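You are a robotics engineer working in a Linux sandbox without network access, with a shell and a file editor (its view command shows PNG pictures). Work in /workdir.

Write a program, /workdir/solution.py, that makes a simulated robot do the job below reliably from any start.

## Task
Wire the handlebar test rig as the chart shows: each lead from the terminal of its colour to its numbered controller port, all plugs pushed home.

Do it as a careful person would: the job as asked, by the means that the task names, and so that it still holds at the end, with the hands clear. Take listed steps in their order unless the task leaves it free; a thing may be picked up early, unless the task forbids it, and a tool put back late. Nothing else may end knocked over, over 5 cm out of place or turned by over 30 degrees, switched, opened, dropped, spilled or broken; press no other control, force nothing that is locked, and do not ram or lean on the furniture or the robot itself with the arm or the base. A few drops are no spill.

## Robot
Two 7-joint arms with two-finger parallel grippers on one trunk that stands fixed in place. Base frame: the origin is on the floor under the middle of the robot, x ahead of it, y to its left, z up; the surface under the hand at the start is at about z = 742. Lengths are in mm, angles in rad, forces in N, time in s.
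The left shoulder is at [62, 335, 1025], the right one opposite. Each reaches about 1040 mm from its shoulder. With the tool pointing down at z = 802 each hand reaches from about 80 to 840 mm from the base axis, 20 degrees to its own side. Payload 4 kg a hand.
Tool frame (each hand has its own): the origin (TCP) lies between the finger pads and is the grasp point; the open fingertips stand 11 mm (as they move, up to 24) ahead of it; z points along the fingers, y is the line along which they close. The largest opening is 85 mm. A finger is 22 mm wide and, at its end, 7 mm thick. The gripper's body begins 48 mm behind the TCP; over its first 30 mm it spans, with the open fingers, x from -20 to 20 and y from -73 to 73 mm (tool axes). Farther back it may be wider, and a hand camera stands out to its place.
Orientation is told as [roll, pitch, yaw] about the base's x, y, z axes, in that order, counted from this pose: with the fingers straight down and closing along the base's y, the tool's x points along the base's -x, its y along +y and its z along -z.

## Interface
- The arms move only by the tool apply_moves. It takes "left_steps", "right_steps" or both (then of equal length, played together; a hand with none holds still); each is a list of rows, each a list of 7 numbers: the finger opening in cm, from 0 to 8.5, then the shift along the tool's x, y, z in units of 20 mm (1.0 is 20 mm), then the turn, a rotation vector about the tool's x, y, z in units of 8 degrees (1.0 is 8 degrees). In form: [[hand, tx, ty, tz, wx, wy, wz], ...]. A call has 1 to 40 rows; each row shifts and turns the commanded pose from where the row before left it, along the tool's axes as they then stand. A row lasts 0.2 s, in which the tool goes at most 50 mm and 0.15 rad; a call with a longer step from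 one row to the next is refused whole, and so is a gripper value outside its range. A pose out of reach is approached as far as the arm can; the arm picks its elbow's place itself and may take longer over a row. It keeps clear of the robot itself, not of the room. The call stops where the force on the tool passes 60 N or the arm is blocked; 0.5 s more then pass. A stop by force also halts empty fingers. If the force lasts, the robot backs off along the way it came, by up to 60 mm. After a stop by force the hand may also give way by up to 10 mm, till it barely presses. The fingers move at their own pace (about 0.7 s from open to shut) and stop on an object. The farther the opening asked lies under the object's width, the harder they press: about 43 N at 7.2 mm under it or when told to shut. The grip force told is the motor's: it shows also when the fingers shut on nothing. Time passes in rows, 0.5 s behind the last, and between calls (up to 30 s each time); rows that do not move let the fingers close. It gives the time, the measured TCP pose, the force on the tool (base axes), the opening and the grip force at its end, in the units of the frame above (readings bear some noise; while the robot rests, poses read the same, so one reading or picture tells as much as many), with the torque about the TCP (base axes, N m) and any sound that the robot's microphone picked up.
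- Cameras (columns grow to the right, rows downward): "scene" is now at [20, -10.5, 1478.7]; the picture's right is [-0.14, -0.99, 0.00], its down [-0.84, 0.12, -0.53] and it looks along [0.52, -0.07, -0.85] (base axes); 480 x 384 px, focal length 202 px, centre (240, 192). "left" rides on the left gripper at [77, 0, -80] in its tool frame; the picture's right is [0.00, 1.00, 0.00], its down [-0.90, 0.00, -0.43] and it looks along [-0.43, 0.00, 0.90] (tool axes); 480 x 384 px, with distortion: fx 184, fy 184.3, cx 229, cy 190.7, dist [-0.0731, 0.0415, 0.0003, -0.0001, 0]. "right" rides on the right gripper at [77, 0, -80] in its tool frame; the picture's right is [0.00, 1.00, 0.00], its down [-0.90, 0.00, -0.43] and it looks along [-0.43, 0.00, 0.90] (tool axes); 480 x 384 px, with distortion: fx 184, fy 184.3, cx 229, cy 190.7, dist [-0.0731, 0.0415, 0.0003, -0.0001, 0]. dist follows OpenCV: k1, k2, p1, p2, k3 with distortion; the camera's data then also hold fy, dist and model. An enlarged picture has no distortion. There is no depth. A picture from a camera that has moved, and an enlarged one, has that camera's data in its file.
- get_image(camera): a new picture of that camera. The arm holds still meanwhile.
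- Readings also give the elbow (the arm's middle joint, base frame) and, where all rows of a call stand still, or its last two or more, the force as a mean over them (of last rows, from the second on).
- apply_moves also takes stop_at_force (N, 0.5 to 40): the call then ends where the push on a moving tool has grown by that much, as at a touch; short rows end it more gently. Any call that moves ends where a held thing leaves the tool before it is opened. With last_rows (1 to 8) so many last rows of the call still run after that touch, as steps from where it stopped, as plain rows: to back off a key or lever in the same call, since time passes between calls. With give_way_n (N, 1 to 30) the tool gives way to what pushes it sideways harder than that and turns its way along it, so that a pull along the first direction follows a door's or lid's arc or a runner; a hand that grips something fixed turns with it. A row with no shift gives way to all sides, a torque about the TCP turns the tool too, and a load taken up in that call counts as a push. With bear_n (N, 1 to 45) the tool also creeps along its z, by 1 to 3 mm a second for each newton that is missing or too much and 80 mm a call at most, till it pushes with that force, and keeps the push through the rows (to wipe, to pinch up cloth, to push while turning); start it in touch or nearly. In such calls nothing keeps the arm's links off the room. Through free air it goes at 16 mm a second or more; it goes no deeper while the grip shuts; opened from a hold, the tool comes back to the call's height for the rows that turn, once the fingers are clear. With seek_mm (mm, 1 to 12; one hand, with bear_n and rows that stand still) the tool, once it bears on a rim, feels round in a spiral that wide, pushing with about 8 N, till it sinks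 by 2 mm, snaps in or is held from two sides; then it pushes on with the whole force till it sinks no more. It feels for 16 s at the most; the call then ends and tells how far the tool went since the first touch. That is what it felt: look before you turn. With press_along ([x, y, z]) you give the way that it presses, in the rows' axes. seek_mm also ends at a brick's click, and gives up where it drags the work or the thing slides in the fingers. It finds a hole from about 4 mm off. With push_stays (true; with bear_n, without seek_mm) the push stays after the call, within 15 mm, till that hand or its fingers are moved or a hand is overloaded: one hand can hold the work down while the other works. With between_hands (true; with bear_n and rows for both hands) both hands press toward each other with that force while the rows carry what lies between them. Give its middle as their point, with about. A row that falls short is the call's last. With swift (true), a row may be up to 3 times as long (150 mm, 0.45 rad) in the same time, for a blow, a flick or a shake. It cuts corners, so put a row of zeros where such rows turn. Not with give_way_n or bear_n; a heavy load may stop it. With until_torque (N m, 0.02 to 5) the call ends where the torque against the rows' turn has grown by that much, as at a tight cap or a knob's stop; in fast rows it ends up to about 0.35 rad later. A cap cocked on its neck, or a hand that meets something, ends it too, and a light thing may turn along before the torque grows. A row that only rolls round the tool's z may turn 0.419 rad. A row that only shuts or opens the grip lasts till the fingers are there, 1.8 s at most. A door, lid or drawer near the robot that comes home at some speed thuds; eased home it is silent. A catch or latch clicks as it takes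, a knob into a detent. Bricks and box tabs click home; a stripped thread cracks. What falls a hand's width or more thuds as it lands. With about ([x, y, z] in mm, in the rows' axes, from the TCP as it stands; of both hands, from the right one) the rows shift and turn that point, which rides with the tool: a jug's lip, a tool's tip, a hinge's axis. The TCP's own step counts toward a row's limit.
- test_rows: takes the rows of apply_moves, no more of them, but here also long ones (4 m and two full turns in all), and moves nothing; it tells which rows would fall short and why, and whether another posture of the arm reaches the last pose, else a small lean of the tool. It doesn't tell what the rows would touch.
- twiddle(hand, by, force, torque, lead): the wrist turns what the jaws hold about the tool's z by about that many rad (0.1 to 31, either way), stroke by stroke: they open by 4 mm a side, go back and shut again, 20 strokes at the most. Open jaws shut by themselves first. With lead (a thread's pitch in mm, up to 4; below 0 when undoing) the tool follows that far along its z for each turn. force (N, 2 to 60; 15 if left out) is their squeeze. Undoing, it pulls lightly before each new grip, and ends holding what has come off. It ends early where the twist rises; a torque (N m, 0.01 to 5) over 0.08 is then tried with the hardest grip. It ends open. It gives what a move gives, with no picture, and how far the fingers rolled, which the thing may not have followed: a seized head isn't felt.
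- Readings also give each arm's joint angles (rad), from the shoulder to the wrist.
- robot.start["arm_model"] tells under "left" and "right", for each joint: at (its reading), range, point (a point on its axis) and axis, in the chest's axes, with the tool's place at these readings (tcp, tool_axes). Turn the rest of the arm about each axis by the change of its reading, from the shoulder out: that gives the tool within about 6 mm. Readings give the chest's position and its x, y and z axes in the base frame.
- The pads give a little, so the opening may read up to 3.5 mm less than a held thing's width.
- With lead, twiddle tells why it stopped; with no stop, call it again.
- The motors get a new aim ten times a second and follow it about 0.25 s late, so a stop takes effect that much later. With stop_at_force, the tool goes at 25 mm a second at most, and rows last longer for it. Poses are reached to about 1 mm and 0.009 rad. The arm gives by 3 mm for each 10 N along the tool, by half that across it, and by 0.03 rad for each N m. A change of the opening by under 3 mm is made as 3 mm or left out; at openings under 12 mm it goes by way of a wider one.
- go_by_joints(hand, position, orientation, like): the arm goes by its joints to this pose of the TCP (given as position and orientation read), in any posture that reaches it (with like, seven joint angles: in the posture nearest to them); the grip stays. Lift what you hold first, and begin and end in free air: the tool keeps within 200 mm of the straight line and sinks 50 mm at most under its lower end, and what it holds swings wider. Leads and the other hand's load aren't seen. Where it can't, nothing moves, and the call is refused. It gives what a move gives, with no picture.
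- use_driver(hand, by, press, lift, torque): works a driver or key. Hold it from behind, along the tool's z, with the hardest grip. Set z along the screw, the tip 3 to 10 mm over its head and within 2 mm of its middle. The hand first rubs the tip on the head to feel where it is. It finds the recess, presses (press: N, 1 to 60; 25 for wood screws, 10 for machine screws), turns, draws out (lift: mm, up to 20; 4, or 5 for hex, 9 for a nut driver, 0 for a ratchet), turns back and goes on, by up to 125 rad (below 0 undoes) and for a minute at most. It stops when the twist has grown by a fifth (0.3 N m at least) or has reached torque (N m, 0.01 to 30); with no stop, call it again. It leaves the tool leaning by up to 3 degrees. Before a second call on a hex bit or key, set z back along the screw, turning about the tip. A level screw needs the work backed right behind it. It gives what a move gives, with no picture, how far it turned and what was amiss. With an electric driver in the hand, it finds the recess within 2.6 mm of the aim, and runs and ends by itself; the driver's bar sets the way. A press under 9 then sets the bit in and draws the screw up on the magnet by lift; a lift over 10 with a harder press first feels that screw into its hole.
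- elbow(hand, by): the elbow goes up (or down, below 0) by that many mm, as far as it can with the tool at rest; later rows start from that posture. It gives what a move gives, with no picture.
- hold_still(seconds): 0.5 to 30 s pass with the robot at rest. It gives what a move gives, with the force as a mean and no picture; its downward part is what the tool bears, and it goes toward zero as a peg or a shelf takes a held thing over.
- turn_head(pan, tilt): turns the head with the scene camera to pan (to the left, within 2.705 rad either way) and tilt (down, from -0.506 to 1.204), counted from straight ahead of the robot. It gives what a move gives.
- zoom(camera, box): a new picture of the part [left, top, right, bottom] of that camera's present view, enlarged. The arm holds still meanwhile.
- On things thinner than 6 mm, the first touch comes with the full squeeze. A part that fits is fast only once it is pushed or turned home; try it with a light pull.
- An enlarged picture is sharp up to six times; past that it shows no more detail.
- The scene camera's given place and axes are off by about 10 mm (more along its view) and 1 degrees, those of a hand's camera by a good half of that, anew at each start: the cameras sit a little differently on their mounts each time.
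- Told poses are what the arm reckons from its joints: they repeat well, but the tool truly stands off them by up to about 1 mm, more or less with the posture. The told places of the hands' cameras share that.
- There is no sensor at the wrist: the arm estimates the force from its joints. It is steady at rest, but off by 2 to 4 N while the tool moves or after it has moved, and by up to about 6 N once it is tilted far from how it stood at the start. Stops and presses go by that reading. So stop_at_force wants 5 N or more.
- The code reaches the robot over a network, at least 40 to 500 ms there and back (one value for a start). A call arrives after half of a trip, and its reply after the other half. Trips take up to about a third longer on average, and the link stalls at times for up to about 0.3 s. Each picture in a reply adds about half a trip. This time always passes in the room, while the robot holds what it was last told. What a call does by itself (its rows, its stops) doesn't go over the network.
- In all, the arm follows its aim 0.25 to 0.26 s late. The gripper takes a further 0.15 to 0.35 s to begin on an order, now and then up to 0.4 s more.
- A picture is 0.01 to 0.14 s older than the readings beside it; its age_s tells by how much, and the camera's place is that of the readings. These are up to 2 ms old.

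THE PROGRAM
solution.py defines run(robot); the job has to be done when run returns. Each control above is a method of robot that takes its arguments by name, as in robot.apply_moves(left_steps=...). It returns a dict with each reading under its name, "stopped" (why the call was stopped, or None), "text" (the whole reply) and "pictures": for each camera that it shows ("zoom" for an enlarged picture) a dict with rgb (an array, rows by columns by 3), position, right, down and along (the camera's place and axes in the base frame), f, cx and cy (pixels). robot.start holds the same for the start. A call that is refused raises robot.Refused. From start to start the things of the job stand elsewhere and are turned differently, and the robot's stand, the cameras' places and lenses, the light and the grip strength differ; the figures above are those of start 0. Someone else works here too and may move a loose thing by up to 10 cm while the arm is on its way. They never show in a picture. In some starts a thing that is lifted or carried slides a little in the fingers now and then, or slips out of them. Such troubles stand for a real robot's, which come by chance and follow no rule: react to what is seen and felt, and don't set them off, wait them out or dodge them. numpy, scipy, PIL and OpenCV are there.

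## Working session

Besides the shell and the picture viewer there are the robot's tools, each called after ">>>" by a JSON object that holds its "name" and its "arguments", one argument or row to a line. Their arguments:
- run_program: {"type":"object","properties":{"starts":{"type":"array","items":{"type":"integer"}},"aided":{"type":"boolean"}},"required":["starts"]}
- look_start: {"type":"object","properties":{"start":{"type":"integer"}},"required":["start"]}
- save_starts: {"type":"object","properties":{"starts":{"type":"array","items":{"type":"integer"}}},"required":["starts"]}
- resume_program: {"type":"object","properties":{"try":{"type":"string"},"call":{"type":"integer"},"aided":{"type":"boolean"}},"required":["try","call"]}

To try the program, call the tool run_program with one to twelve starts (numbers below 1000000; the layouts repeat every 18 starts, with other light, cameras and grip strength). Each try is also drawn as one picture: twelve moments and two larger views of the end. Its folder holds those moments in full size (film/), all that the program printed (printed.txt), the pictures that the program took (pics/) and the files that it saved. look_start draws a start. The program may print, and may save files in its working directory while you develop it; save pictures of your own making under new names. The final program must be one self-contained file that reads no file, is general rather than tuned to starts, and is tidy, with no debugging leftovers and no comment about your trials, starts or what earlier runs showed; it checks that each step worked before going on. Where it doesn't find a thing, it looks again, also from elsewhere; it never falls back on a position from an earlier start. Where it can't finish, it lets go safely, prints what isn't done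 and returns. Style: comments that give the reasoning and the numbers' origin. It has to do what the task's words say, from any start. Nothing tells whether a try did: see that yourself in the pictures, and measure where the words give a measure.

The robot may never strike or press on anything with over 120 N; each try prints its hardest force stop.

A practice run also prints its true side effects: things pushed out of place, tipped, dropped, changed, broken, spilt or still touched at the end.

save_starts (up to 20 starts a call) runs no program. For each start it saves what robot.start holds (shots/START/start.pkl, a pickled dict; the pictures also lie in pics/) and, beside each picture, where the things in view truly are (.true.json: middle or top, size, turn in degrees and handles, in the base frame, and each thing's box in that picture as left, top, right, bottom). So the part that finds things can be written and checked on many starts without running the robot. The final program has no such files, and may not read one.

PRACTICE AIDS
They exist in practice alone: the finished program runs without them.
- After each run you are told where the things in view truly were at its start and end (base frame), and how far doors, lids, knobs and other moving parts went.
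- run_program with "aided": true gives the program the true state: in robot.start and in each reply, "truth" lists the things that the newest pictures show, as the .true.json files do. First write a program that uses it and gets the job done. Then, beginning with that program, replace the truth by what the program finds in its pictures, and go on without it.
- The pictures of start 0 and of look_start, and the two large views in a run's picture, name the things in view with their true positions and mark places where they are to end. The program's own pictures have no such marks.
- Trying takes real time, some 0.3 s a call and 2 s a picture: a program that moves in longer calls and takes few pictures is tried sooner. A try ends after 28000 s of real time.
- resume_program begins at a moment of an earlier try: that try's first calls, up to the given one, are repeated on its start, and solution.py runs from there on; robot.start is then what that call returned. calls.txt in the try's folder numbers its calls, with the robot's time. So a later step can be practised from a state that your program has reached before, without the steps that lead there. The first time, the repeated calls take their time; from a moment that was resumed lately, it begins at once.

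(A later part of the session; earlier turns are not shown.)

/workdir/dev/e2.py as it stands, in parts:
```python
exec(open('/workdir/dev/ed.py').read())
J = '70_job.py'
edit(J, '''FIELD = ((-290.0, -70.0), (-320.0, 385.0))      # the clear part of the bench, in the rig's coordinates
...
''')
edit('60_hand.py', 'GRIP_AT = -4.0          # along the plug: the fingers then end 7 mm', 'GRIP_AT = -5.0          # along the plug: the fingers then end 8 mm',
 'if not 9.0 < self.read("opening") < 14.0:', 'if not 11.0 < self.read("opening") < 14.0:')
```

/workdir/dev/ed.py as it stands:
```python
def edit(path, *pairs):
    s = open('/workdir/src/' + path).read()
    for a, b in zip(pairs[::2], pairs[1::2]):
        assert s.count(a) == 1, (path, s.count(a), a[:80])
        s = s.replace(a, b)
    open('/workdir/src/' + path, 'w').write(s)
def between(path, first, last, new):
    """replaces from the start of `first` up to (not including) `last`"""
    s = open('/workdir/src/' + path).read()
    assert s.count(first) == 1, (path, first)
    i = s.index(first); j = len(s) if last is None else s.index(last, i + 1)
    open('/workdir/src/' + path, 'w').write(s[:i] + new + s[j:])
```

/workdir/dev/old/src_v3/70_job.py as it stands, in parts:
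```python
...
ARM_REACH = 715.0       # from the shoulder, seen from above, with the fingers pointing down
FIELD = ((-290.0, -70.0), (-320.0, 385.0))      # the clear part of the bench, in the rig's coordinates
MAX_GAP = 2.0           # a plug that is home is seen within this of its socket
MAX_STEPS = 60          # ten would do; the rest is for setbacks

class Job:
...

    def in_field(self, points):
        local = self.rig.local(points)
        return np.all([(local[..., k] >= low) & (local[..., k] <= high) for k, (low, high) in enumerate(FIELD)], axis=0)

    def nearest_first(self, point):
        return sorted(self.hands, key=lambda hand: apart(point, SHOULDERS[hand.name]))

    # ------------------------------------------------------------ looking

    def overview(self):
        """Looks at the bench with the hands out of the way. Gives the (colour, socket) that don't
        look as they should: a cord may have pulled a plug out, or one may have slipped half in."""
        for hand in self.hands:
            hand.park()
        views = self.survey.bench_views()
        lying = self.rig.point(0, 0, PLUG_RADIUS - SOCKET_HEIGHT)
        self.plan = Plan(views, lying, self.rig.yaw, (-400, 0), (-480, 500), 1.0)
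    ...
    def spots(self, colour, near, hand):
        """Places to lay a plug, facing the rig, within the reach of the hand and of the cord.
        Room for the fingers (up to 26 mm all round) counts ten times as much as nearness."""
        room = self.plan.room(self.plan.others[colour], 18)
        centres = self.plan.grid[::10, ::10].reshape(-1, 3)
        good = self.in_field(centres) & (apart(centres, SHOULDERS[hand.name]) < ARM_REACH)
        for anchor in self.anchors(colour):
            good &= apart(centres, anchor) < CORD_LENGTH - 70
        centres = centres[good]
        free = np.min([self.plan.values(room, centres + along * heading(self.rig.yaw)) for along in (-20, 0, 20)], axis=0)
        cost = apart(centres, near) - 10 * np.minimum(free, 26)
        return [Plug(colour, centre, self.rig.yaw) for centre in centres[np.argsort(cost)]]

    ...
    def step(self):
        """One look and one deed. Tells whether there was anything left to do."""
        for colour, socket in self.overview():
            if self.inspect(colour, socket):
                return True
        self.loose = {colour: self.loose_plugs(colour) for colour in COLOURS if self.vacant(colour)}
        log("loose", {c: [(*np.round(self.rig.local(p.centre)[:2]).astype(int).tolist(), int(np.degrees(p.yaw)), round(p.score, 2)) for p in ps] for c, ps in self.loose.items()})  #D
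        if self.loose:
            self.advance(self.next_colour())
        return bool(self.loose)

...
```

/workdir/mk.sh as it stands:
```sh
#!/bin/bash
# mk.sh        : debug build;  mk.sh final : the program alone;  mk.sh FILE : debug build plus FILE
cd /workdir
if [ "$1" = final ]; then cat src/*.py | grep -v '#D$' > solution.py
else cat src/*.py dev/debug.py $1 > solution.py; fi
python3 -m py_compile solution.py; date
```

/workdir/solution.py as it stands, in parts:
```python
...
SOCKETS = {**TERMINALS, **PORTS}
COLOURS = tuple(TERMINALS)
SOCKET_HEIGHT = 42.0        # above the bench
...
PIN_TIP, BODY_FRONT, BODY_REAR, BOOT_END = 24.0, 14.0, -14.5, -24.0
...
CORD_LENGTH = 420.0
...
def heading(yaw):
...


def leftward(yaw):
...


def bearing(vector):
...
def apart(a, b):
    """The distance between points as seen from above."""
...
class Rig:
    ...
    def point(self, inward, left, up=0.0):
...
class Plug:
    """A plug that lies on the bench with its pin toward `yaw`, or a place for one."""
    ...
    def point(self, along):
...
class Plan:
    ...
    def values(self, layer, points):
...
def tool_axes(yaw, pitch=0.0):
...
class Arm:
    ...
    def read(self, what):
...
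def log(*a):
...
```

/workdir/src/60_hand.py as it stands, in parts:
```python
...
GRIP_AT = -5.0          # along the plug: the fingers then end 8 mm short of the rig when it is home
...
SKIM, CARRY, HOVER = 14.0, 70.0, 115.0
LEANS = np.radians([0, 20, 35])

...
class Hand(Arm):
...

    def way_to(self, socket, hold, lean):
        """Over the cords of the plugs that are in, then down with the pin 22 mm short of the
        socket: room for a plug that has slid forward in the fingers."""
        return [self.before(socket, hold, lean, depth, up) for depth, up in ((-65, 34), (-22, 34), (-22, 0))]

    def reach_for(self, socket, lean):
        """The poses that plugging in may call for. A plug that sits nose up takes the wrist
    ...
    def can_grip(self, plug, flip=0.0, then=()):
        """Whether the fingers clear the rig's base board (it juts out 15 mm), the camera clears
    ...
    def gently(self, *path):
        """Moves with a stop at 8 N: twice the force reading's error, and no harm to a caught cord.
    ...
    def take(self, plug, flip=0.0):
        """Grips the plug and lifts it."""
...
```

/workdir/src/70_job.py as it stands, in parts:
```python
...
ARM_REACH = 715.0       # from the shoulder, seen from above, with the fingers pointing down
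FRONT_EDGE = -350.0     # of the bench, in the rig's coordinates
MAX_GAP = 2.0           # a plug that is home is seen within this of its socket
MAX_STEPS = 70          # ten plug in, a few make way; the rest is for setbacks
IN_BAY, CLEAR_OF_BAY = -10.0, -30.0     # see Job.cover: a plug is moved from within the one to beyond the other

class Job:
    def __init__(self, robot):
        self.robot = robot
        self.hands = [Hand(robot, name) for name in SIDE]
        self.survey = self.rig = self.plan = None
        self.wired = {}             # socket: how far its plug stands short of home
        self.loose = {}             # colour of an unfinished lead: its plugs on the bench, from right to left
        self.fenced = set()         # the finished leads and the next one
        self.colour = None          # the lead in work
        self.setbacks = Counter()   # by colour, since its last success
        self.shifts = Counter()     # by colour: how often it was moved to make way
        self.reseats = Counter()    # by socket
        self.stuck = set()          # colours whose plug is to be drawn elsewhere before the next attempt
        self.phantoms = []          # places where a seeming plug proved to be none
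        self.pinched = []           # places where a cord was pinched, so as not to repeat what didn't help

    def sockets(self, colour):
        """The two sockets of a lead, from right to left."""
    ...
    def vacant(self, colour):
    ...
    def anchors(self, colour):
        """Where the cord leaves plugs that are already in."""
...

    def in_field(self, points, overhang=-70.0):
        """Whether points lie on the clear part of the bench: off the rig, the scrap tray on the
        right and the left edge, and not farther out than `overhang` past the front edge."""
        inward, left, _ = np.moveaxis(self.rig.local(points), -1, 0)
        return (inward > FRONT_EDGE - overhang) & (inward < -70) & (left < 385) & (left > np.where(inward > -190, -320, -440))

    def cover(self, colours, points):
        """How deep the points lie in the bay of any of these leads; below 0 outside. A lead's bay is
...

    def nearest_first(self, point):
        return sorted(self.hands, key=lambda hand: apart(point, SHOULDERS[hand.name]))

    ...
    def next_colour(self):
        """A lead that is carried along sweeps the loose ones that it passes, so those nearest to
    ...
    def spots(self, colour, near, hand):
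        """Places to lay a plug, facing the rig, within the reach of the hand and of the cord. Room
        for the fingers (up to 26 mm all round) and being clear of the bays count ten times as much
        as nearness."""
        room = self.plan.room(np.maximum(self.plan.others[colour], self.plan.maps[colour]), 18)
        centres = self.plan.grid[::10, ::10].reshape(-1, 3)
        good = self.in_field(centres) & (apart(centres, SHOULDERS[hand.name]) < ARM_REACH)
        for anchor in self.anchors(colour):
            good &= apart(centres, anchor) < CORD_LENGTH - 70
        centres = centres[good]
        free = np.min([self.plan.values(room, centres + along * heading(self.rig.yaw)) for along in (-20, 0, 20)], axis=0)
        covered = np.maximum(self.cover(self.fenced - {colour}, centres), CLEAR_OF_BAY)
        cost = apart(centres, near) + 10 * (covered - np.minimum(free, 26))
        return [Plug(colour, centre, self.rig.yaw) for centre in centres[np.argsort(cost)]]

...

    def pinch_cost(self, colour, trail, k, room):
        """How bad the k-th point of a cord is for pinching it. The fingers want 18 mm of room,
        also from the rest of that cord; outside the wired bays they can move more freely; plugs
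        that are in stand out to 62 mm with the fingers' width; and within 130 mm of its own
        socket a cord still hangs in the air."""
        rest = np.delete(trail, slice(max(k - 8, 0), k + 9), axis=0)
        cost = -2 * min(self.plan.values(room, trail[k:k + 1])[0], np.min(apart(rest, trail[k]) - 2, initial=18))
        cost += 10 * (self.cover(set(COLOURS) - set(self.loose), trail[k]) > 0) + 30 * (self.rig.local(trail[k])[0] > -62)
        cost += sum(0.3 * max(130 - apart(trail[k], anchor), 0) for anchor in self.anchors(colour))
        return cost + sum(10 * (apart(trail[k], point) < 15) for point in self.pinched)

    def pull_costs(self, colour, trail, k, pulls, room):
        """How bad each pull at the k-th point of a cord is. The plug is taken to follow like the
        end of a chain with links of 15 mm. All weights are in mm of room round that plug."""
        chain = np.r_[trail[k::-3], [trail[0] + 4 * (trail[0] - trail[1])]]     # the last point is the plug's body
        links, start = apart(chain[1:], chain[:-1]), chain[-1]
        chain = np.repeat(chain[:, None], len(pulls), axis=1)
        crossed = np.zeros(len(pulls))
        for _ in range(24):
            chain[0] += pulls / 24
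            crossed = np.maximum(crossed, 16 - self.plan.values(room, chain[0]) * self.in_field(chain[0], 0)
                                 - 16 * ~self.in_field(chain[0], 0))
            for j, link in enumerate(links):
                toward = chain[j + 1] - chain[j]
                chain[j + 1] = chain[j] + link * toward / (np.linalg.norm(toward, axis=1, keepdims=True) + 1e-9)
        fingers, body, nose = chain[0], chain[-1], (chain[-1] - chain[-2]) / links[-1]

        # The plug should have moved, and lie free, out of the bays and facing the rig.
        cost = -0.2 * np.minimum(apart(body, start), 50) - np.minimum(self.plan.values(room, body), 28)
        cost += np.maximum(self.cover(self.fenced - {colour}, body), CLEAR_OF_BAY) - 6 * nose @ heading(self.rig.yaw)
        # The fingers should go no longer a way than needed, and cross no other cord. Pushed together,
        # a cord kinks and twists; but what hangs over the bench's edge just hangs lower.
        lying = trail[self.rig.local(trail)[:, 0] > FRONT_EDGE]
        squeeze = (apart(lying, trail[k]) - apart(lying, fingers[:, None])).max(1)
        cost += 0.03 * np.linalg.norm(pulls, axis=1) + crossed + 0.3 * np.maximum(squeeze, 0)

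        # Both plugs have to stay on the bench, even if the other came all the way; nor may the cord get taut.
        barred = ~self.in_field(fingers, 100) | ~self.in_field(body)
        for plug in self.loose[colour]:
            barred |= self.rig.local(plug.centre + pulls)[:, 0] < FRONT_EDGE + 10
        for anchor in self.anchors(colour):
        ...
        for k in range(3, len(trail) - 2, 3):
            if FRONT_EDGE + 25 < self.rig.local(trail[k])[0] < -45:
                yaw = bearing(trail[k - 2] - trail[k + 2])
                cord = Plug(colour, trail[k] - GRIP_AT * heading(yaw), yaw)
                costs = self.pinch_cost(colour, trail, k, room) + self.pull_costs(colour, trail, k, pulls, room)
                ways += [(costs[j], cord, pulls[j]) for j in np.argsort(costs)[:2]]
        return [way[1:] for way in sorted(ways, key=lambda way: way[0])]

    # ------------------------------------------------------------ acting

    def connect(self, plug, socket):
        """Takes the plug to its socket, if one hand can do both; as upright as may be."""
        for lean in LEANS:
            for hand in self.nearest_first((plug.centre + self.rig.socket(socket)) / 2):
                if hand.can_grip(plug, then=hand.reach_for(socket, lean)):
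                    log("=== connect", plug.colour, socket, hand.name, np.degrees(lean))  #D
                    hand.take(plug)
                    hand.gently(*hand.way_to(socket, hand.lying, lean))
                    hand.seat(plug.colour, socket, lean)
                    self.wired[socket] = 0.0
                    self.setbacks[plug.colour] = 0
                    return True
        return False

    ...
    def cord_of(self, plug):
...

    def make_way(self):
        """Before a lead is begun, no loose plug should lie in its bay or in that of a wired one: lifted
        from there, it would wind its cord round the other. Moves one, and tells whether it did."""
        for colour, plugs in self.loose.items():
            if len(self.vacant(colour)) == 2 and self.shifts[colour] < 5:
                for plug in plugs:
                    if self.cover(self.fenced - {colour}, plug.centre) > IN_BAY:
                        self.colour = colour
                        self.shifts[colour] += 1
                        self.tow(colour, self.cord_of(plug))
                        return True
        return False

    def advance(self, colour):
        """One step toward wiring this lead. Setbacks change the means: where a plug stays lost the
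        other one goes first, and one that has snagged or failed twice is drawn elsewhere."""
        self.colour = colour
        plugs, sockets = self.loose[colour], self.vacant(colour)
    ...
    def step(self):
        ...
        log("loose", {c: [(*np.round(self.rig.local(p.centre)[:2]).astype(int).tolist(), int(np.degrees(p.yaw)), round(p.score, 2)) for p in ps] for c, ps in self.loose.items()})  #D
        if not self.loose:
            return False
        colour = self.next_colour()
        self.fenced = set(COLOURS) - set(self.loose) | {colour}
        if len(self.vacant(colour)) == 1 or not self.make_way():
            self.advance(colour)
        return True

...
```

View /workdir/v/a.png

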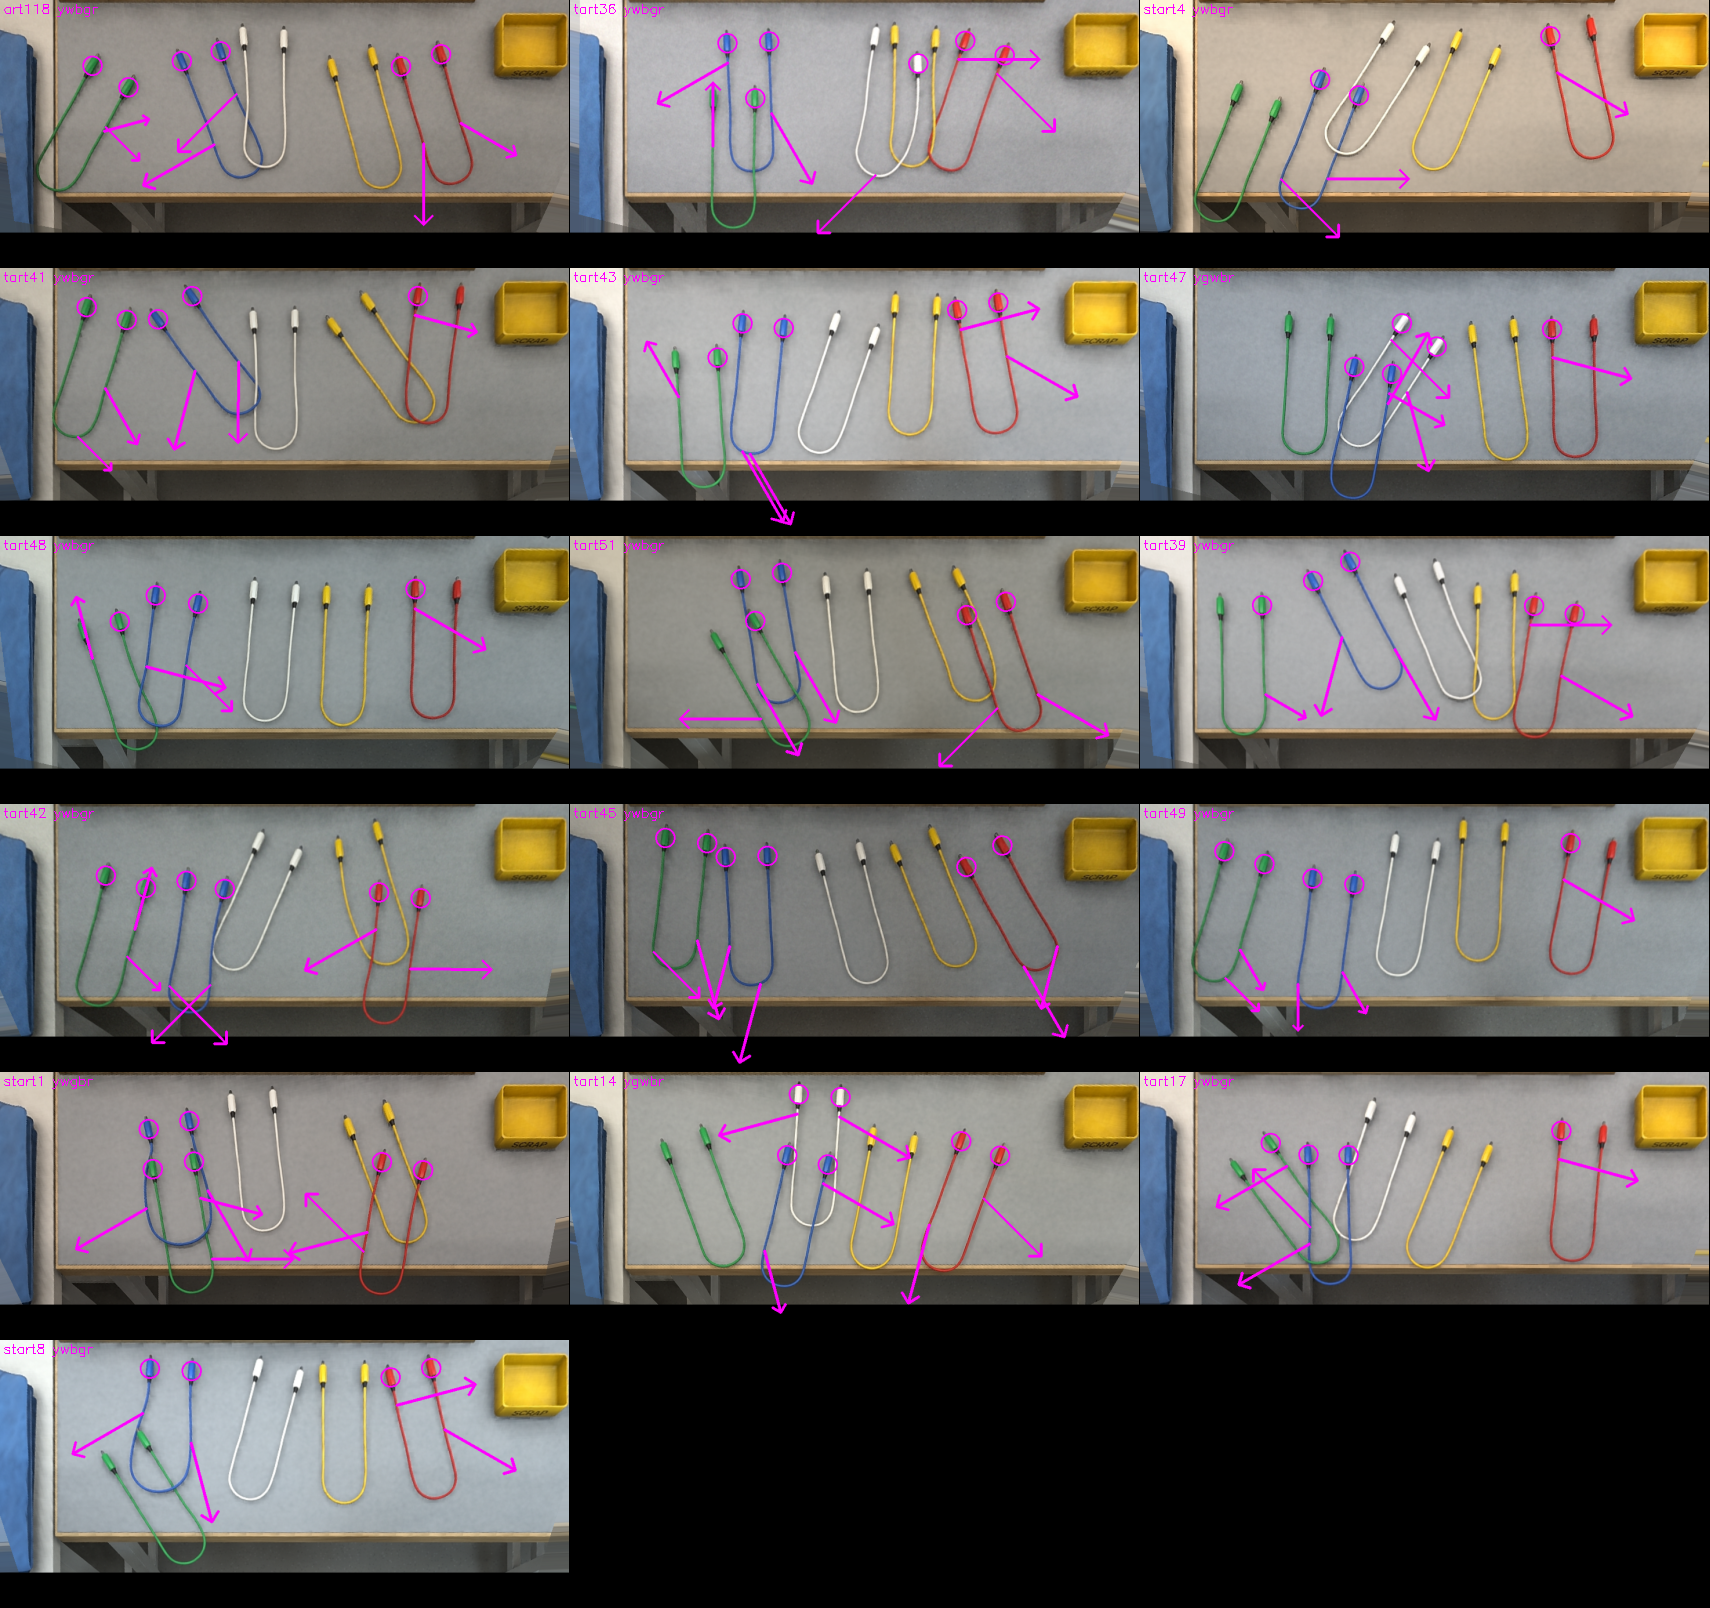

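```bash
cd /workdir && cp -r src dev/old/src_v4 && cat > dev/e3.py <<'EOF'
exec(open('/workdir/dev/ed.py').read())
J = '70_job.py'
edit(J, '''FRONT_EDGE = -350.0     # of the bench, in the rig's coordinates
''', '''FIELD = ((-290.0, -70.0), (-320.0, 385.0))      # the clear part of the bench, in the rig's coordinates
''',
'''MAX_STEPS = 70          # ten plug in, a few make way; the rest is for setbacks
IN_BAY, CLEAR_OF_BAY = -10.0, -30.0     # see Job.cover: a plug is moved from within the one to beyond the other''',
'''MAX_STEPS = 60          # ten would do; the rest is for setbacks''',
'''        self.fenced = set()         # the finished leads and the next one
''', '',
'''        self.shifts = Counter()     # by colour: how often it was moved to make way
''', '',
'''        covered = np.maximum(self.cover(self.fenced - {colour}, centres), CLEAR_OF_BAY)
        cost = apart(centres, near) + 10 * (covered - np.minimum(free, 26))''',
'''        cost = apart(centres, near) - 10 * np.minimum(free, 26)''',
'''Room
        for the fingers (up to 26 mm all round) and being clear of the bays count ten times as much
        as nearness."""''', '''
        Room for the fingers (up to 26 mm all round) counts ten times as much as nearness."""''',
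'''of the cord. 
''', '''of the cord.
''',
'''        colour = self.next_colour()
        self.fenced = set(COLOURS) - set(self.loose) | {colour}
        if len(self.vacant(colour)) == 1 or not self.make_way():
            self.advance(colour)
        return True''', '''        self.advance(self.next_colour())
        return True''',
'''        if not self.loose:
            return False
        self.advance(self.next_colour())
        return True''', '''        if self.loose:
            self.advance(self.next_colour())
        return bool(self.loose)''')
between(J, '    def in_field(self', '    def nearest_first(', '''    def in_field(self, points):
        local = self.rig.local(points)
        return np.all([(local[..., k] >= low) & (local[..., k] <= high) for k, (low, high) in enumerate(FIELD)], axis=0)

    def in_bay(self, points):
        """Whether points lie where a finished lead may fence them off: within the reach of its cord,
        and between its sockets or, for its bulge, up to 15 mm beside them."""
        inward, left, _ = np.moveaxis(self.rig.local(points), -1, 0)
        inside = np.zeros(inward.shape, bool)
        for colour in set(COLOURS) - set(self.loose):
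            low, high = (SOCKETS[socket] for socket in self.sockets(colour))
            way = sum(np.hypot(inward - BOOT_END + BODY_FRONT, left - end) for end in (low, high))
            inside |= (way < CORD_LENGTH) & (left > low - 15) & (left < high + 15)
        return inside

''')
between(J, '    def pinch_cost(self', '''    # ------------------------------------------------------------ acting''', '''    def pinch_cost(self, colour, trail, k, room):
        """How bad the k-th point of a cord is for pinching it. It should be near the plug, and leave
        the fingers 18 mm of room, also from the rest of that cord. In a bay they can't move freely;
        nearer to the rig than 62 mm they meet the plugs that are in; and within 130 mm of its own
        socket a cord still hangs in the air."""
        rest = np.delete(trail, slice(max(k - 8, 0), k + 9), axis=0)
        free = min(self.plan.values(room, trail[k:k + 1])[0], np.min(apart(rest, trail[k]) - 2, initial=18))
        cost = 0.3 * k - 2 * free + 10 * self.in_bay(trail[k]) + 30 * (self.rig.local(trail[k])[0] > -62)
        cost += sum(0.3 * max(130 - apart(trail[k], anchor), 0) for anchor in self.anchors(colour))
        return cost + sum(10 * (apart(trail[k], point) < 15) for point in self.pinched)

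    def pull_costs(self, colour, trail, k, pulls, room):
        """How bad each pull at the k-th point of a cord is. The plug is taken to follow like the
        end of a chain with links of 15 mm. All weights are in mm of room round that plug."""
        chain = np.r_[trail[k::-3], [trail[0] + 4 * (trail[0] - trail[1])]]     # the last point is the plug's body
        links, start = apart(chain[1:], chain[:-1]), chain[-1]
        chain = np.repeat(chain[:, None], len(pulls), axis=1)
        crossed = np.zeros(len(pulls))
        for _ in range(24):
            chain[0] += pulls / 24
            crossed = np.maximum(crossed, 16 - self.plan.values(room, chain[0]))
            for j, link in enumerate(links):
                toward = chain[j + 1] - chain[j]
                chain[j + 1] = chain[j] + toward * link / np.maximum(np.linalg.norm(toward, axis=1, keepdims=True), link)
        fingers, body, nose = chain[0], chain[-1], (chain[-1] - chain[-2]) / links[-1]

        # The plug should have moved, and lie free, out of the bays and facing the rig.
        cost = -0.3 * np.minimum(apart(body, start), 60) - np.minimum(self.plan.values(room, body), 28)
        cost += 8 * self.in_bay(body) - 6 * nose @ heading(self.rig.yaw) + 50 * ~self.in_field(body)
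        # The fingers should cross no other cord, and neither push their own together, which kinks
        # and twists it, nor draw it taut.
        squeeze = (apart(trail, trail[k]) - apart(trail, fingers[:, None])).max(1)
        cost += 0.03 * np.linalg.norm(pulls, axis=1) + crossed + 0.15 * np.maximum(squeeze, 0)
        for anchor in self.anchors(colour):
            cost += 100 * (apart(fingers, anchor) > CORD_LENGTH - 5 * k - 30)
        return cost + 100 * ~self.in_field(fingers)

    def tows(self, colour, trail):
        """Ways to draw the plug at the head of the trail into the open, the best first:
        (the piece of cord to pinch, the pull)."""
        room = self.plan.room(self.plan.others[colour], SOCKET_HEIGHT)
        pulls = np.array([length * heading(yaw) for length in (50, 80, 120) for yaw in np.radians(np.arange(0, 360, 15))])
        ways = []
        for k in range(3, len(trail) - 2, 3):
            if -325 < self.rig.local(trail[k])[0] < -45:        # on the bench, and off the rig's base board
                yaw = bearing(trail[k - 2] - trail[k + 2])
                cord = Plug(colour, trail[k] - GRIP_AT * heading(yaw), yaw)
                costs = self.pinch_cost(colour, trail, k, room) + self.pull_costs(colour, trail, k, pulls, room)
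                ways += [(costs[j], cord, pulls[j]) for j in np.argsort(costs)[:2]]
        return [way[1:] for way in sorted(ways, key=lambda way: way[0])]

    def way_out(self, hand, plug, socket, onward):
        """The poses that free a lead which may lie under a wired cord; else none. Carried straight
        off, it would wind that cord round the fingers."""
        cords = [self.cord_of(other) for other in self.loose[plug.colour]]
        if self.anchors(plug.colour) or not self.in_bay(np.vstack([plug.centre, *cords])).any():
            return []
        # Its other plug is set down 320 mm to the side of the socket, which leaves the cord slack.
        other, = set(self.sockets(plug.colour)) - {socket}
        aside = np.sign(SOCKETS[other] - SOCKETS[socket])
        spot = self.spots(plug.colour, self.rig.point(-220, SOCKETS[socket] + 320 * aside), hand)[0].centre
        log("  spot", self.rig.local(spot))  #D
        ways = (hand.way_out(plug, spot, -aside * leftward(self.rig.yaw), height) for height in (HANGING, 400, 300))
        return next((way for way in ways if hand.can_grip(plug, then=way + onward)), [])

''')
between(J, '    def make_way(self', '    def advance(', '')
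edit(J, '''                    hand.take(plug)
                    hand.gently(*hand.way_to(socket, hand.lying, lean))''', '''                    way_out = self.way_out(hand, plug, socket, hand.reach_for(socket, lean))
                    log("  out", [hand.rig.local(p[0]) for p in way_out[1:2]])  #D
                    hand.take(plug)
                    for pose in way_out: hand.gently(pose); self.robot.get_image(camera="scene")  #D
                    way_out = []  #D
                    hand.gently(*way_out, *hand.way_to(socket, hand.lying, lean))''')
edit('60_hand.py', '''LEANS = np''', '''HANGING = CORD_LENGTH + 80      # height of the TCP from which a whole lead hangs free
LEANS = np''',
'''    def way_to(self, socket, hold, lean):''', '''    def way_out(self, plug, spot, onward, height):
        """Up, till the whole lead has slid from under whatever lies on it; the plug goes nose up,
        so that no cord stays on its tail. Then over to the spot, and on and down from there,
        which lays the lead out on top of all."""
        def aloft(point, up, yaw):
            return np.r_[point[:2], self.rig.bench + up], tool_axes(yaw, -0.8)
        return [aloft(plug.centre, 150, plug.yaw), aloft(plug.centre - 60 * heading(self.rig.yaw), height, plug.yaw),
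                aloft(spot, height, self.rig.yaw), aloft(spot + 200 * onward, height - 220, self.rig.yaw)]

    def way_to(self, socket, hold, lean):''')
EOF
python3 dev/e3.py && ./mk.sh && python3 -m pyflakes solution.py 2>/dev/null | head
```

```text
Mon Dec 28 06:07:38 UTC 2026
```

>>> {"name": "run_program", "arguments": {
  "starts": [118,36,41,47,48,51],
  "aided": true
}}

```text
start 118: the program ran to its end; ended at 862 s after 377 calls; force stops 0; side effects: none; picture: runs/020_start118/film.png
truly, at the start (base frame, mm): white rig lead middle [442.0, -17.0, 746.0]; white lead plug middle [573.0, 20.0, 748.0], turned -85.0 degrees; white lead plug middle [568.0, -50.0, 748.0], turned -90.0 degrees; red rig lead middle [411.0, -324.0, 745.0]; red lead plug middle [523.0, -252.0, 748.0], turned -73.0 degrees; red lead plug middle [545.0, -321.0, 748.0], turned -73.0 degrees; green rig lead middle [395.0, 315.0, 744.0]; green lead plug middle [524.0, 282.0, 748.0], turned -120.0 degrees; green lead plug middle [488.0, 220.0, 748.0], turned -120.0 degrees; blue rig lead middle [420.0, 46.0, 745.0]; blue lead plug middle [531.0, 126.0, 748.0], turned -68.0 degrees; blue lead plug middle [549.0, 59.0, 748.0], turned -72.0 degrees; yellow rig lead middle [405.0, -203.0, 745.0]; yellow lead plug middle [519.0, -134.0, 748.0], turned -74.0 degrees; yellow lead plug middle [539.0, -203.0, 748.0], turned -74.0 degrees; folded blue t-shirt middle [406.0, 514.0, 769.0], turned -89.0 degrees
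truly, at the end (base frame, mm): white rig lead middle [533.0, 108.0, 762.0]; white lead plug middle [623.0, 279.0, 784.0], turned -88.0 degrees; white lead plug middle [623.0, -60.0, 784.0], turned -91.0 degrees; red rig lead middle [553.0, 62.0, 782.0]; red lead plug middle [623.0, 7.0, 784.0], turned 90.0 degrees; green rig lead middle [503.0, 1.0, 762.0]; green lead plug middle [623.0, -95.0, 784.0], turned -90.0 degrees; blue rig lead middle [503.0, -124.0, 762.0]; blue lead plug middle [623.0, -27.0, 784.0], turned -89.0 degrees; blue lead plug middle [623.0, -220.0, 784.0], turned -91.0 degrees; yellow rig lead middle [502.0, -228.0, 761.0]; yellow lead plug middle [623.0, -129.0, 784.0], turned -89.0 degrees; yellow lead plug middle [623.0, -311.0, 784.0], turned -90.0 degrees; folded blue t-shirt middle [406.0, 514.0, 769.0], turned -89.0 degrees; red knurled nut middle [532.0, -629.0, 859.0], turned -90.0 degrees; brass axle sleeve middle [532.0, -629.0, 844.0], turned -90.0 degrees
Setback with the red lead: the hand was stopped on its way.
The white lead runs from its terminal to port 3; both plugs are home.
The red lead runs from its terminal to port 1; both plugs are home.
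The green lead runs from its terminal to port 4; both plugs are home.
The blue lead runs from its terminal to port 2; both plugs are home.
The yellow lead runs from its terminal to port 5; both plugs are home.

start 36: the program ran to its end; ended at 751 s after 353 calls; force stops 0; side effects: none; picture: runs/020_start36/film.png
truly, at the start (base frame, mm): white rig lead middle [424.0, -204.0, 745.0]; white lead plug middle [573.0, -186.0, 748.0], turned -100.0 degrees; white lead plug middle [526.0, -260.0, 748.0], turned -88.0 degrees; red rig lead middle [433.0, -333.0, 746.0]; red lead plug middle [566.0, -341.0, 748.0], turned -109.0 degrees; red lead plug middle [542.0, -409.0, 748.0], turned -111.0 degrees; green rig lead middle [339.0, 58.0, 744.0]; green lead plug middle [467.0, 93.0, 748.0], turned -91.0 degrees; green lead plug middle [467.0, 21.0, 748.0], turned -91.0 degrees; blue rig lead middle [435.0, 28.0, 745.0]; blue lead plug middle [562.0, 69.0, 748.0], turned -88.0 degrees; blue lead plug middle [565.0, -3.0, 748.0], turned -88.0 degrees; yellow rig lead middle [444.0, -253.0, 746.0]; yellow lead plug middle [576.0, -220.0, 748.0], turned -89.0 degrees; yellow lead plug middle [569.0, -290.0, 748.0], turned -93.0 degrees; scrap tray middle [552.0, -569.0, 756.0], turned -90.0 degrees
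truly, at the end (base frame, mm): white rig lead middle [532.0, 10.0, 764.0]; white lead plug middle [622.0, 178.0, 784.0], turned -87.0 degrees; white lead plug middle [623.0, -160.0, 784.0], turned -93.0 degrees; red rig lead middle [502.0, 1.0, 763.0]; red lead plug middle [623.0, 89.0, 784.0], turned -89.0 degrees; red lead plug middle [623.0, -93.0, 784.0], turned -90.0 degrees; green rig lead middle [503.0, -101.0, 763.0]; green lead plug middle [623.0, -1.0, 784.0], turned -90.0 degrees; green lead plug middle [623.0, -195.0, 784.0], turned -90.0 degrees; blue rig lead middle [503.0, -221.0, 764.0]; blue lead plug middle [623.0, -127.0, 784.0], turned -90.0 degrees; blue lead plug middle [623.0, -321.0, 784.0], turned -90.0 degrees; yellow rig lead middle [502.0, -318.0, 762.0]; yellow lead plug middle [623.0, -229.0, 784.0], turned -90.0 degrees; yellow lead plug middle [623.0, -411.0, 784.0], turned -90.0 degrees; folded blue t-shirt middle [406.0, 414.0, 769.0], turned -89.0 degrees
The white lead runs from its terminal to port 3; both plugs are home.
The red lead runs from its terminal to port 1; both plugs are home.
The green lead runs from its terminal to port 4; both plugs are home.
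The blue lead runs from its terminal to port 2; both plugs are home.
The yellow lead runs from its terminal to port 5; both plugs are home.

start 41: the program ran to its end; ended at 1073 s after 556 calls; force stops 0; side effects: none; picture: runs/020_start41/film.png
truly, at the start (base frame, mm): white rig lead middle [419.0, -36.0, 745.0]; white lead plug middle [546.0, 2.0, 748.0], turned -86.0 degrees; white lead plug middle [548.0, -69.0, 748.0], turned -90.0 degrees; red rig lead middle [461.0, -303.0, 746.0]; red lead plug middle [588.0, -280.0, 748.0], turned -99.0 degrees; red lead plug middle [588.0, -353.0, 748.0], turned -95.0 degrees; green rig lead middle [436.0, 295.0, 745.0]; green lead plug middle [570.0, 290.0, 748.0], turned -108.0 degrees; green lead plug middle [547.0, 222.0, 748.0], turned -108.0 degrees; blue rig lead middle [464.0, 62.0, 746.0]; blue lead plug middle [548.0, 167.0, 748.0], turned -55.0 degrees; blue lead plug middle [588.0, 108.0, 748.0], turned -56.0 degrees; yellow rig lead middle [454.0, -242.0, 745.0]; yellow lead plug middle [536.0, -137.0, 748.0], turned -53.0 degrees; yellow lead plug middle [578.0, -195.0, 748.0], turned -55.0 degrees
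truly, at the end (base frame, mm): white rig lead middle [533.0, 112.0, 767.0]; white lead plug middle [622.0, 278.0, 784.0], turned -88.0 degrees; white lead plug middle [623.0, -61.0, 784.0], turned -91.0 degrees; red rig lead middle [502.0, 99.0, 763.0]; red lead plug middle [623.0, 189.0, 784.0], turned -89.0 degrees; red lead plug middle [623.0, 7.0, 784.0], turned -91.0 degrees; green rig lead middle [504.0, 3.0, 767.0]; green lead plug middle [623.0, -95.0, 784.0], turned 90.0 degrees; green lead plug middle [623.0, 99.0, 784.0], turned 90.0 degrees; blue rig lead middle [503.0, -122.0, 763.0]; blue lead plug middle [623.0, -27.0, 784.0], turned -90.0 degrees; blue lead plug middle [623.0, -221.0, 784.0], turned -91.0 degrees; yellow rig lead middle [505.0, -217.0, 760.0]; yellow lead plug middle [623.0, -129.0, 784.0], turned -90.0 degrees; yellow lead plug middle [623.0, -311.0, 784.0], turned -90.0 degrees; folded blue t-shirt middle [407.0, 514.0, 769.0], turned -89.0 degrees
Setback with the green lead: the plug is not cleanly in the fingers.
Setback with the green lead: the hand was stopped on its way.
Setback with the green lead: the fingers came down on something.
Setback with the green lead: the plug is not cleanly in the fingers.
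Setback with the green lead: the fingers came down on something.
Setback with the green lead: the fingers came down on something.
The white lead runs from its terminal to port 3; both plugs are home.
The red lead runs from its terminal to port 1; both plugs are home.
The green lead runs from its terminal to port 4; both plugs are home.
The blue lead runs from its terminal to port 2; both plugs are home.
The yellow lead runs from its terminal to port 5; both plugs are home.

start 47: the program ran to its end; ended at 1050 s after 439 calls; force stops 0; side effects: none; picture: runs/020_start47/film.png
truly, at the start (base frame, mm): white rig lead middle [413.0, 30.0, 745.0]; white lead plug middle [540.0, -11.0, 748.0], turned -124.0 degrees; white lead plug middle [500.0, -71.0, 748.0], turned -124.0 degrees; red rig lead middle [404.0, -311.0, 745.0]; red lead plug middle [531.0, -271.0, 748.0], turned -88.0 degrees; red lead plug middle [533.0, -343.0, 748.0], turned -88.0 degrees; green rig lead middle [409.0, 154.0, 745.0]; green lead plug middle [539.0, 183.0, 748.0], turned -93.0 degrees; green lead plug middle [535.0, 111.0, 748.0], turned -93.0 degrees; blue rig lead middle [333.0, 63.0, 743.0]; blue lead plug middle [465.0, 71.0, 748.0], turned -102.0 degrees; blue lead plug middle [453.0, 6.0, 748.0], turned -98.0 degrees; yellow rig lead middle [399.0, -186.0, 745.0]; yellow lead plug middle [522.0, -134.0, 748.0], turned -82.0 degrees; yellow lead plug middle [531.0, -205.0, 748.0], turned -82.0 degrees; scrap tray middle [552.0, -469.0, 756.0], turned -90.0 degrees
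truly, at the end (base frame, mm): white rig lead middle [533.0, 108.0, 766.0]; white lead plug middle [623.0, 278.0, 784.0], turned -88.0 degrees; white lead plug middle [623.0, -61.0, 784.0], turned -91.0 degrees; red rig lead middle [506.0, 79.0, 772.0]; red lead plug middle [623.0, 7.0, 784.0], turned 90.0 degrees; green rig lead middle [504.0, 3.0, 760.0]; green lead plug middle [623.0, 99.0, 784.0], turned -89.0 degrees; green lead plug middle [623.0, -95.0, 784.0], turned -91.0 degrees; blue rig lead middle [503.0, -118.0, 763.0]; blue lead plug middle [623.0, -27.0, 784.0], turned -90.0 degrees; blue lead plug middle [623.0, -221.0, 784.0], turned -91.0 degrees; yellow rig lead middle [502.0, -225.0, 762.0]; yellow lead plug middle [623.0, -129.0, 784.0], turned -89.0 degrees; yellow lead plug middle [623.0, -311.0, 784.0], turned -90.0 degrees; folded blue t-shirt middle [407.0, 514.0, 769.0], turned -89.0 degrees; red knurled nut middle [532.0, -629.0, 859.0], turned -90.0 degrees
Setback with the white lead: the plug is not where it seemed to be.
Setback with the red lead: the hand was stopped on its way.
The white lead runs from its terminal to port 3; both plugs are home.
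The red lead runs from its terminal to port 1; both plugs are home.
The green lead runs from its terminal to port 4; both plugs are home.
The blue lead runs from its terminal to port 2; both plugs are home.
The yellow lead runs from its terminal to port 5; both plugs are home.

start 48: the program ran to its end; ended at 847 s after 404 calls; force stops 0; side effects: none; picture: runs/020_start48/film.png
truly, at the start (base frame, mm): white rig lead middle [461.0, -122.0, 745.0]; white lead plug middle [592.0, -98.0, 748.0], turned -95.0 degrees; white lead plug middle [586.0, -169.0, 748.0], turned -95.0 degrees; red rig lead middle [466.0, -409.0, 745.0]; red lead plug middle [595.0, -376.0, 748.0], turned -91.0 degrees; red lead plug middle [593.0, -448.0, 748.0], turned -91.0 degrees; green rig lead middle [409.0, 124.0, 744.0]; green lead plug middle [522.0, 196.0, 748.0], turned -71.0 degrees; green lead plug middle [539.0, 134.0, 748.0], turned -76.0 degrees; blue rig lead middle [450.0, 56.0, 746.0]; blue lead plug middle [584.0, 72.0, 748.0], turned -98.0 degrees; blue lead plug middle [569.0, -1.0, 748.0], turned -103.0 degrees; yellow rig lead middle [454.0, -254.0, 745.0]; yellow lead plug middle [584.0, -223.0, 748.0], turned -92.0 degrees; yellow lead plug middle [581.0, -295.0, 748.0], turned -92.0 degrees; scrap tray middle [602.0, -569.0, 756.0], turned -90.0 degrees
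truly, at the end (base frame, mm): white rig lead middle [584.0, 9.0, 765.0]; white lead plug middle [672.0, 179.0, 784.0], turned -88.0 degrees; white lead plug middle [672.0, -160.0, 784.0], turned -92.0 degrees; red rig lead middle [552.0, 1.0, 763.0]; red lead plug middle [673.0, -93.0, 784.0], turned -90.0 degrees; green rig lead middle [553.0, -100.0, 763.0]; green lead plug middle [673.0, -1.0, 784.0], turned -90.0 degrees; green lead plug middle [673.0, -195.0, 784.0], turned -91.0 degrees; blue rig lead middle [572.0, -243.0, 768.0]; blue lead plug middle [673.0, -127.0, 784.0], turned -90.0 degrees; blue lead plug middle [673.0, -321.0, 784.0], turned 89.0 degrees; yellow rig lead middle [552.0, -326.0, 762.0]; yellow lead plug middle [673.0, -229.0, 784.0], turned -89.0 degrees; yellow lead plug middle [673.0, -411.0, 784.0], turned -90.0 degrees; folded blue t-shirt middle [456.0, 414.0, 769.0], turned -89.0 degrees; folded blue t-shirt middle [474.0, 419.0, 749.0], turned -91.0 degrees
Setback with the blue lead: the hand was stopped on its way.
Setback with the blue lead: the hand was stopped on its way.
Setback with the blue lead: no hand gets at the cord.
The white lead runs from its terminal to port 3; both plugs are home.
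The red lead runs from its terminal to port 1; both plugs are home.
The green lead runs from its terminal to port 4; both plugs are home.
The blue lead runs from its terminal to port 2; both plugs are home.
The yellow lead runs from its terminal to port 5; both plugs are home.

start 51: the program ran to its end; ended at 739 s after 397 calls; force stops 0; side effects: none; picture: runs/020_start51/film.png
truly, at the start (base frame, mm): white rig lead middle [427.0, -51.0, 745.0]; white lead plug middle [551.0, -2.0, 748.0], turned -84.0 degrees; white lead plug middle [558.0, -74.0, 748.0], turned -84.0 degrees; red rig lead middle [391.0, -320.0, 746.0]; red lead plug middle [500.0, -244.0, 748.0], turned -72.0 degrees; red lead plug middle [524.0, -312.0, 748.0], turned -70.0 degrees; green rig lead middle [361.0, 90.0, 745.0]; green lead plug middle [455.0, 185.0, 748.0], turned -60.0 degrees; green lead plug middle [490.0, 120.0, 748.0], turned -61.0 degrees; blue rig lead middle [441.0, 89.0, 745.0]; blue lead plug middle [562.0, 146.0, 748.0], turned -82.0 degrees; blue lead plug middle [573.0, 74.0, 748.0], turned -81.0 degrees; yellow rig lead middle [442.0, -240.0, 745.0]; yellow lead plug middle [558.0, -156.0, 748.0], turned -69.0 degrees; yellow lead plug middle [565.0, -231.0, 748.0], turned -63.0 degrees
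truly, at the end (base frame, mm): white rig lead middle [533.0, 108.0, 765.0]; white lead plug middle [622.0, 278.0, 784.0], turned -88.0 degrees; white lead plug middle [622.0, -60.0, 784.0], turned -92.0 degrees; red rig lead middle [503.0, 97.0, 761.0]; red lead plug middle [623.0, 189.0, 784.0], turned -89.0 degrees; red lead plug middle [623.0, 7.0, 784.0], turned -90.0 degrees; green rig lead middle [507.0, 6.0, 764.0]; green lead plug middle [623.0, -95.0, 784.0], turned -91.0 degrees; blue rig lead middle [504.0, -115.0, 764.0]; blue lead plug middle [623.0, -27.0, 784.0], turned -90.0 degrees; blue lead plug middle [623.0, -221.0, 784.0], turned -90.0 degrees; yellow rig lead middle [502.0, -217.0, 761.0]; yellow lead plug middle [623.0, -129.0, 784.0], turned -90.0 degrees; yellow lead plug middle [623.0, -311.0, 784.0], turned -90.0 degrees; folded blue t-shirt middle [407.0, 514.0, 769.0], turned -89.0 degrees; red knurled nut middle [532.0, -629.0, 859.0], turned -90.0 degrees
Setback with the green lead: the hand was stopped on its way.
Setback with the green lead: the fingers did not close on the cord.
The white lead runs from its terminal to port 3; both plugs are home.
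The red lead runs from its terminal to port 1; both plugs are home.
The green lead runs from its terminal to port 4; both plugs are home.
The blue lead runs from its terminal to port 2; both plugs are home.
The yellow lead runs from its terminal to port 5; both plugs are home.
```

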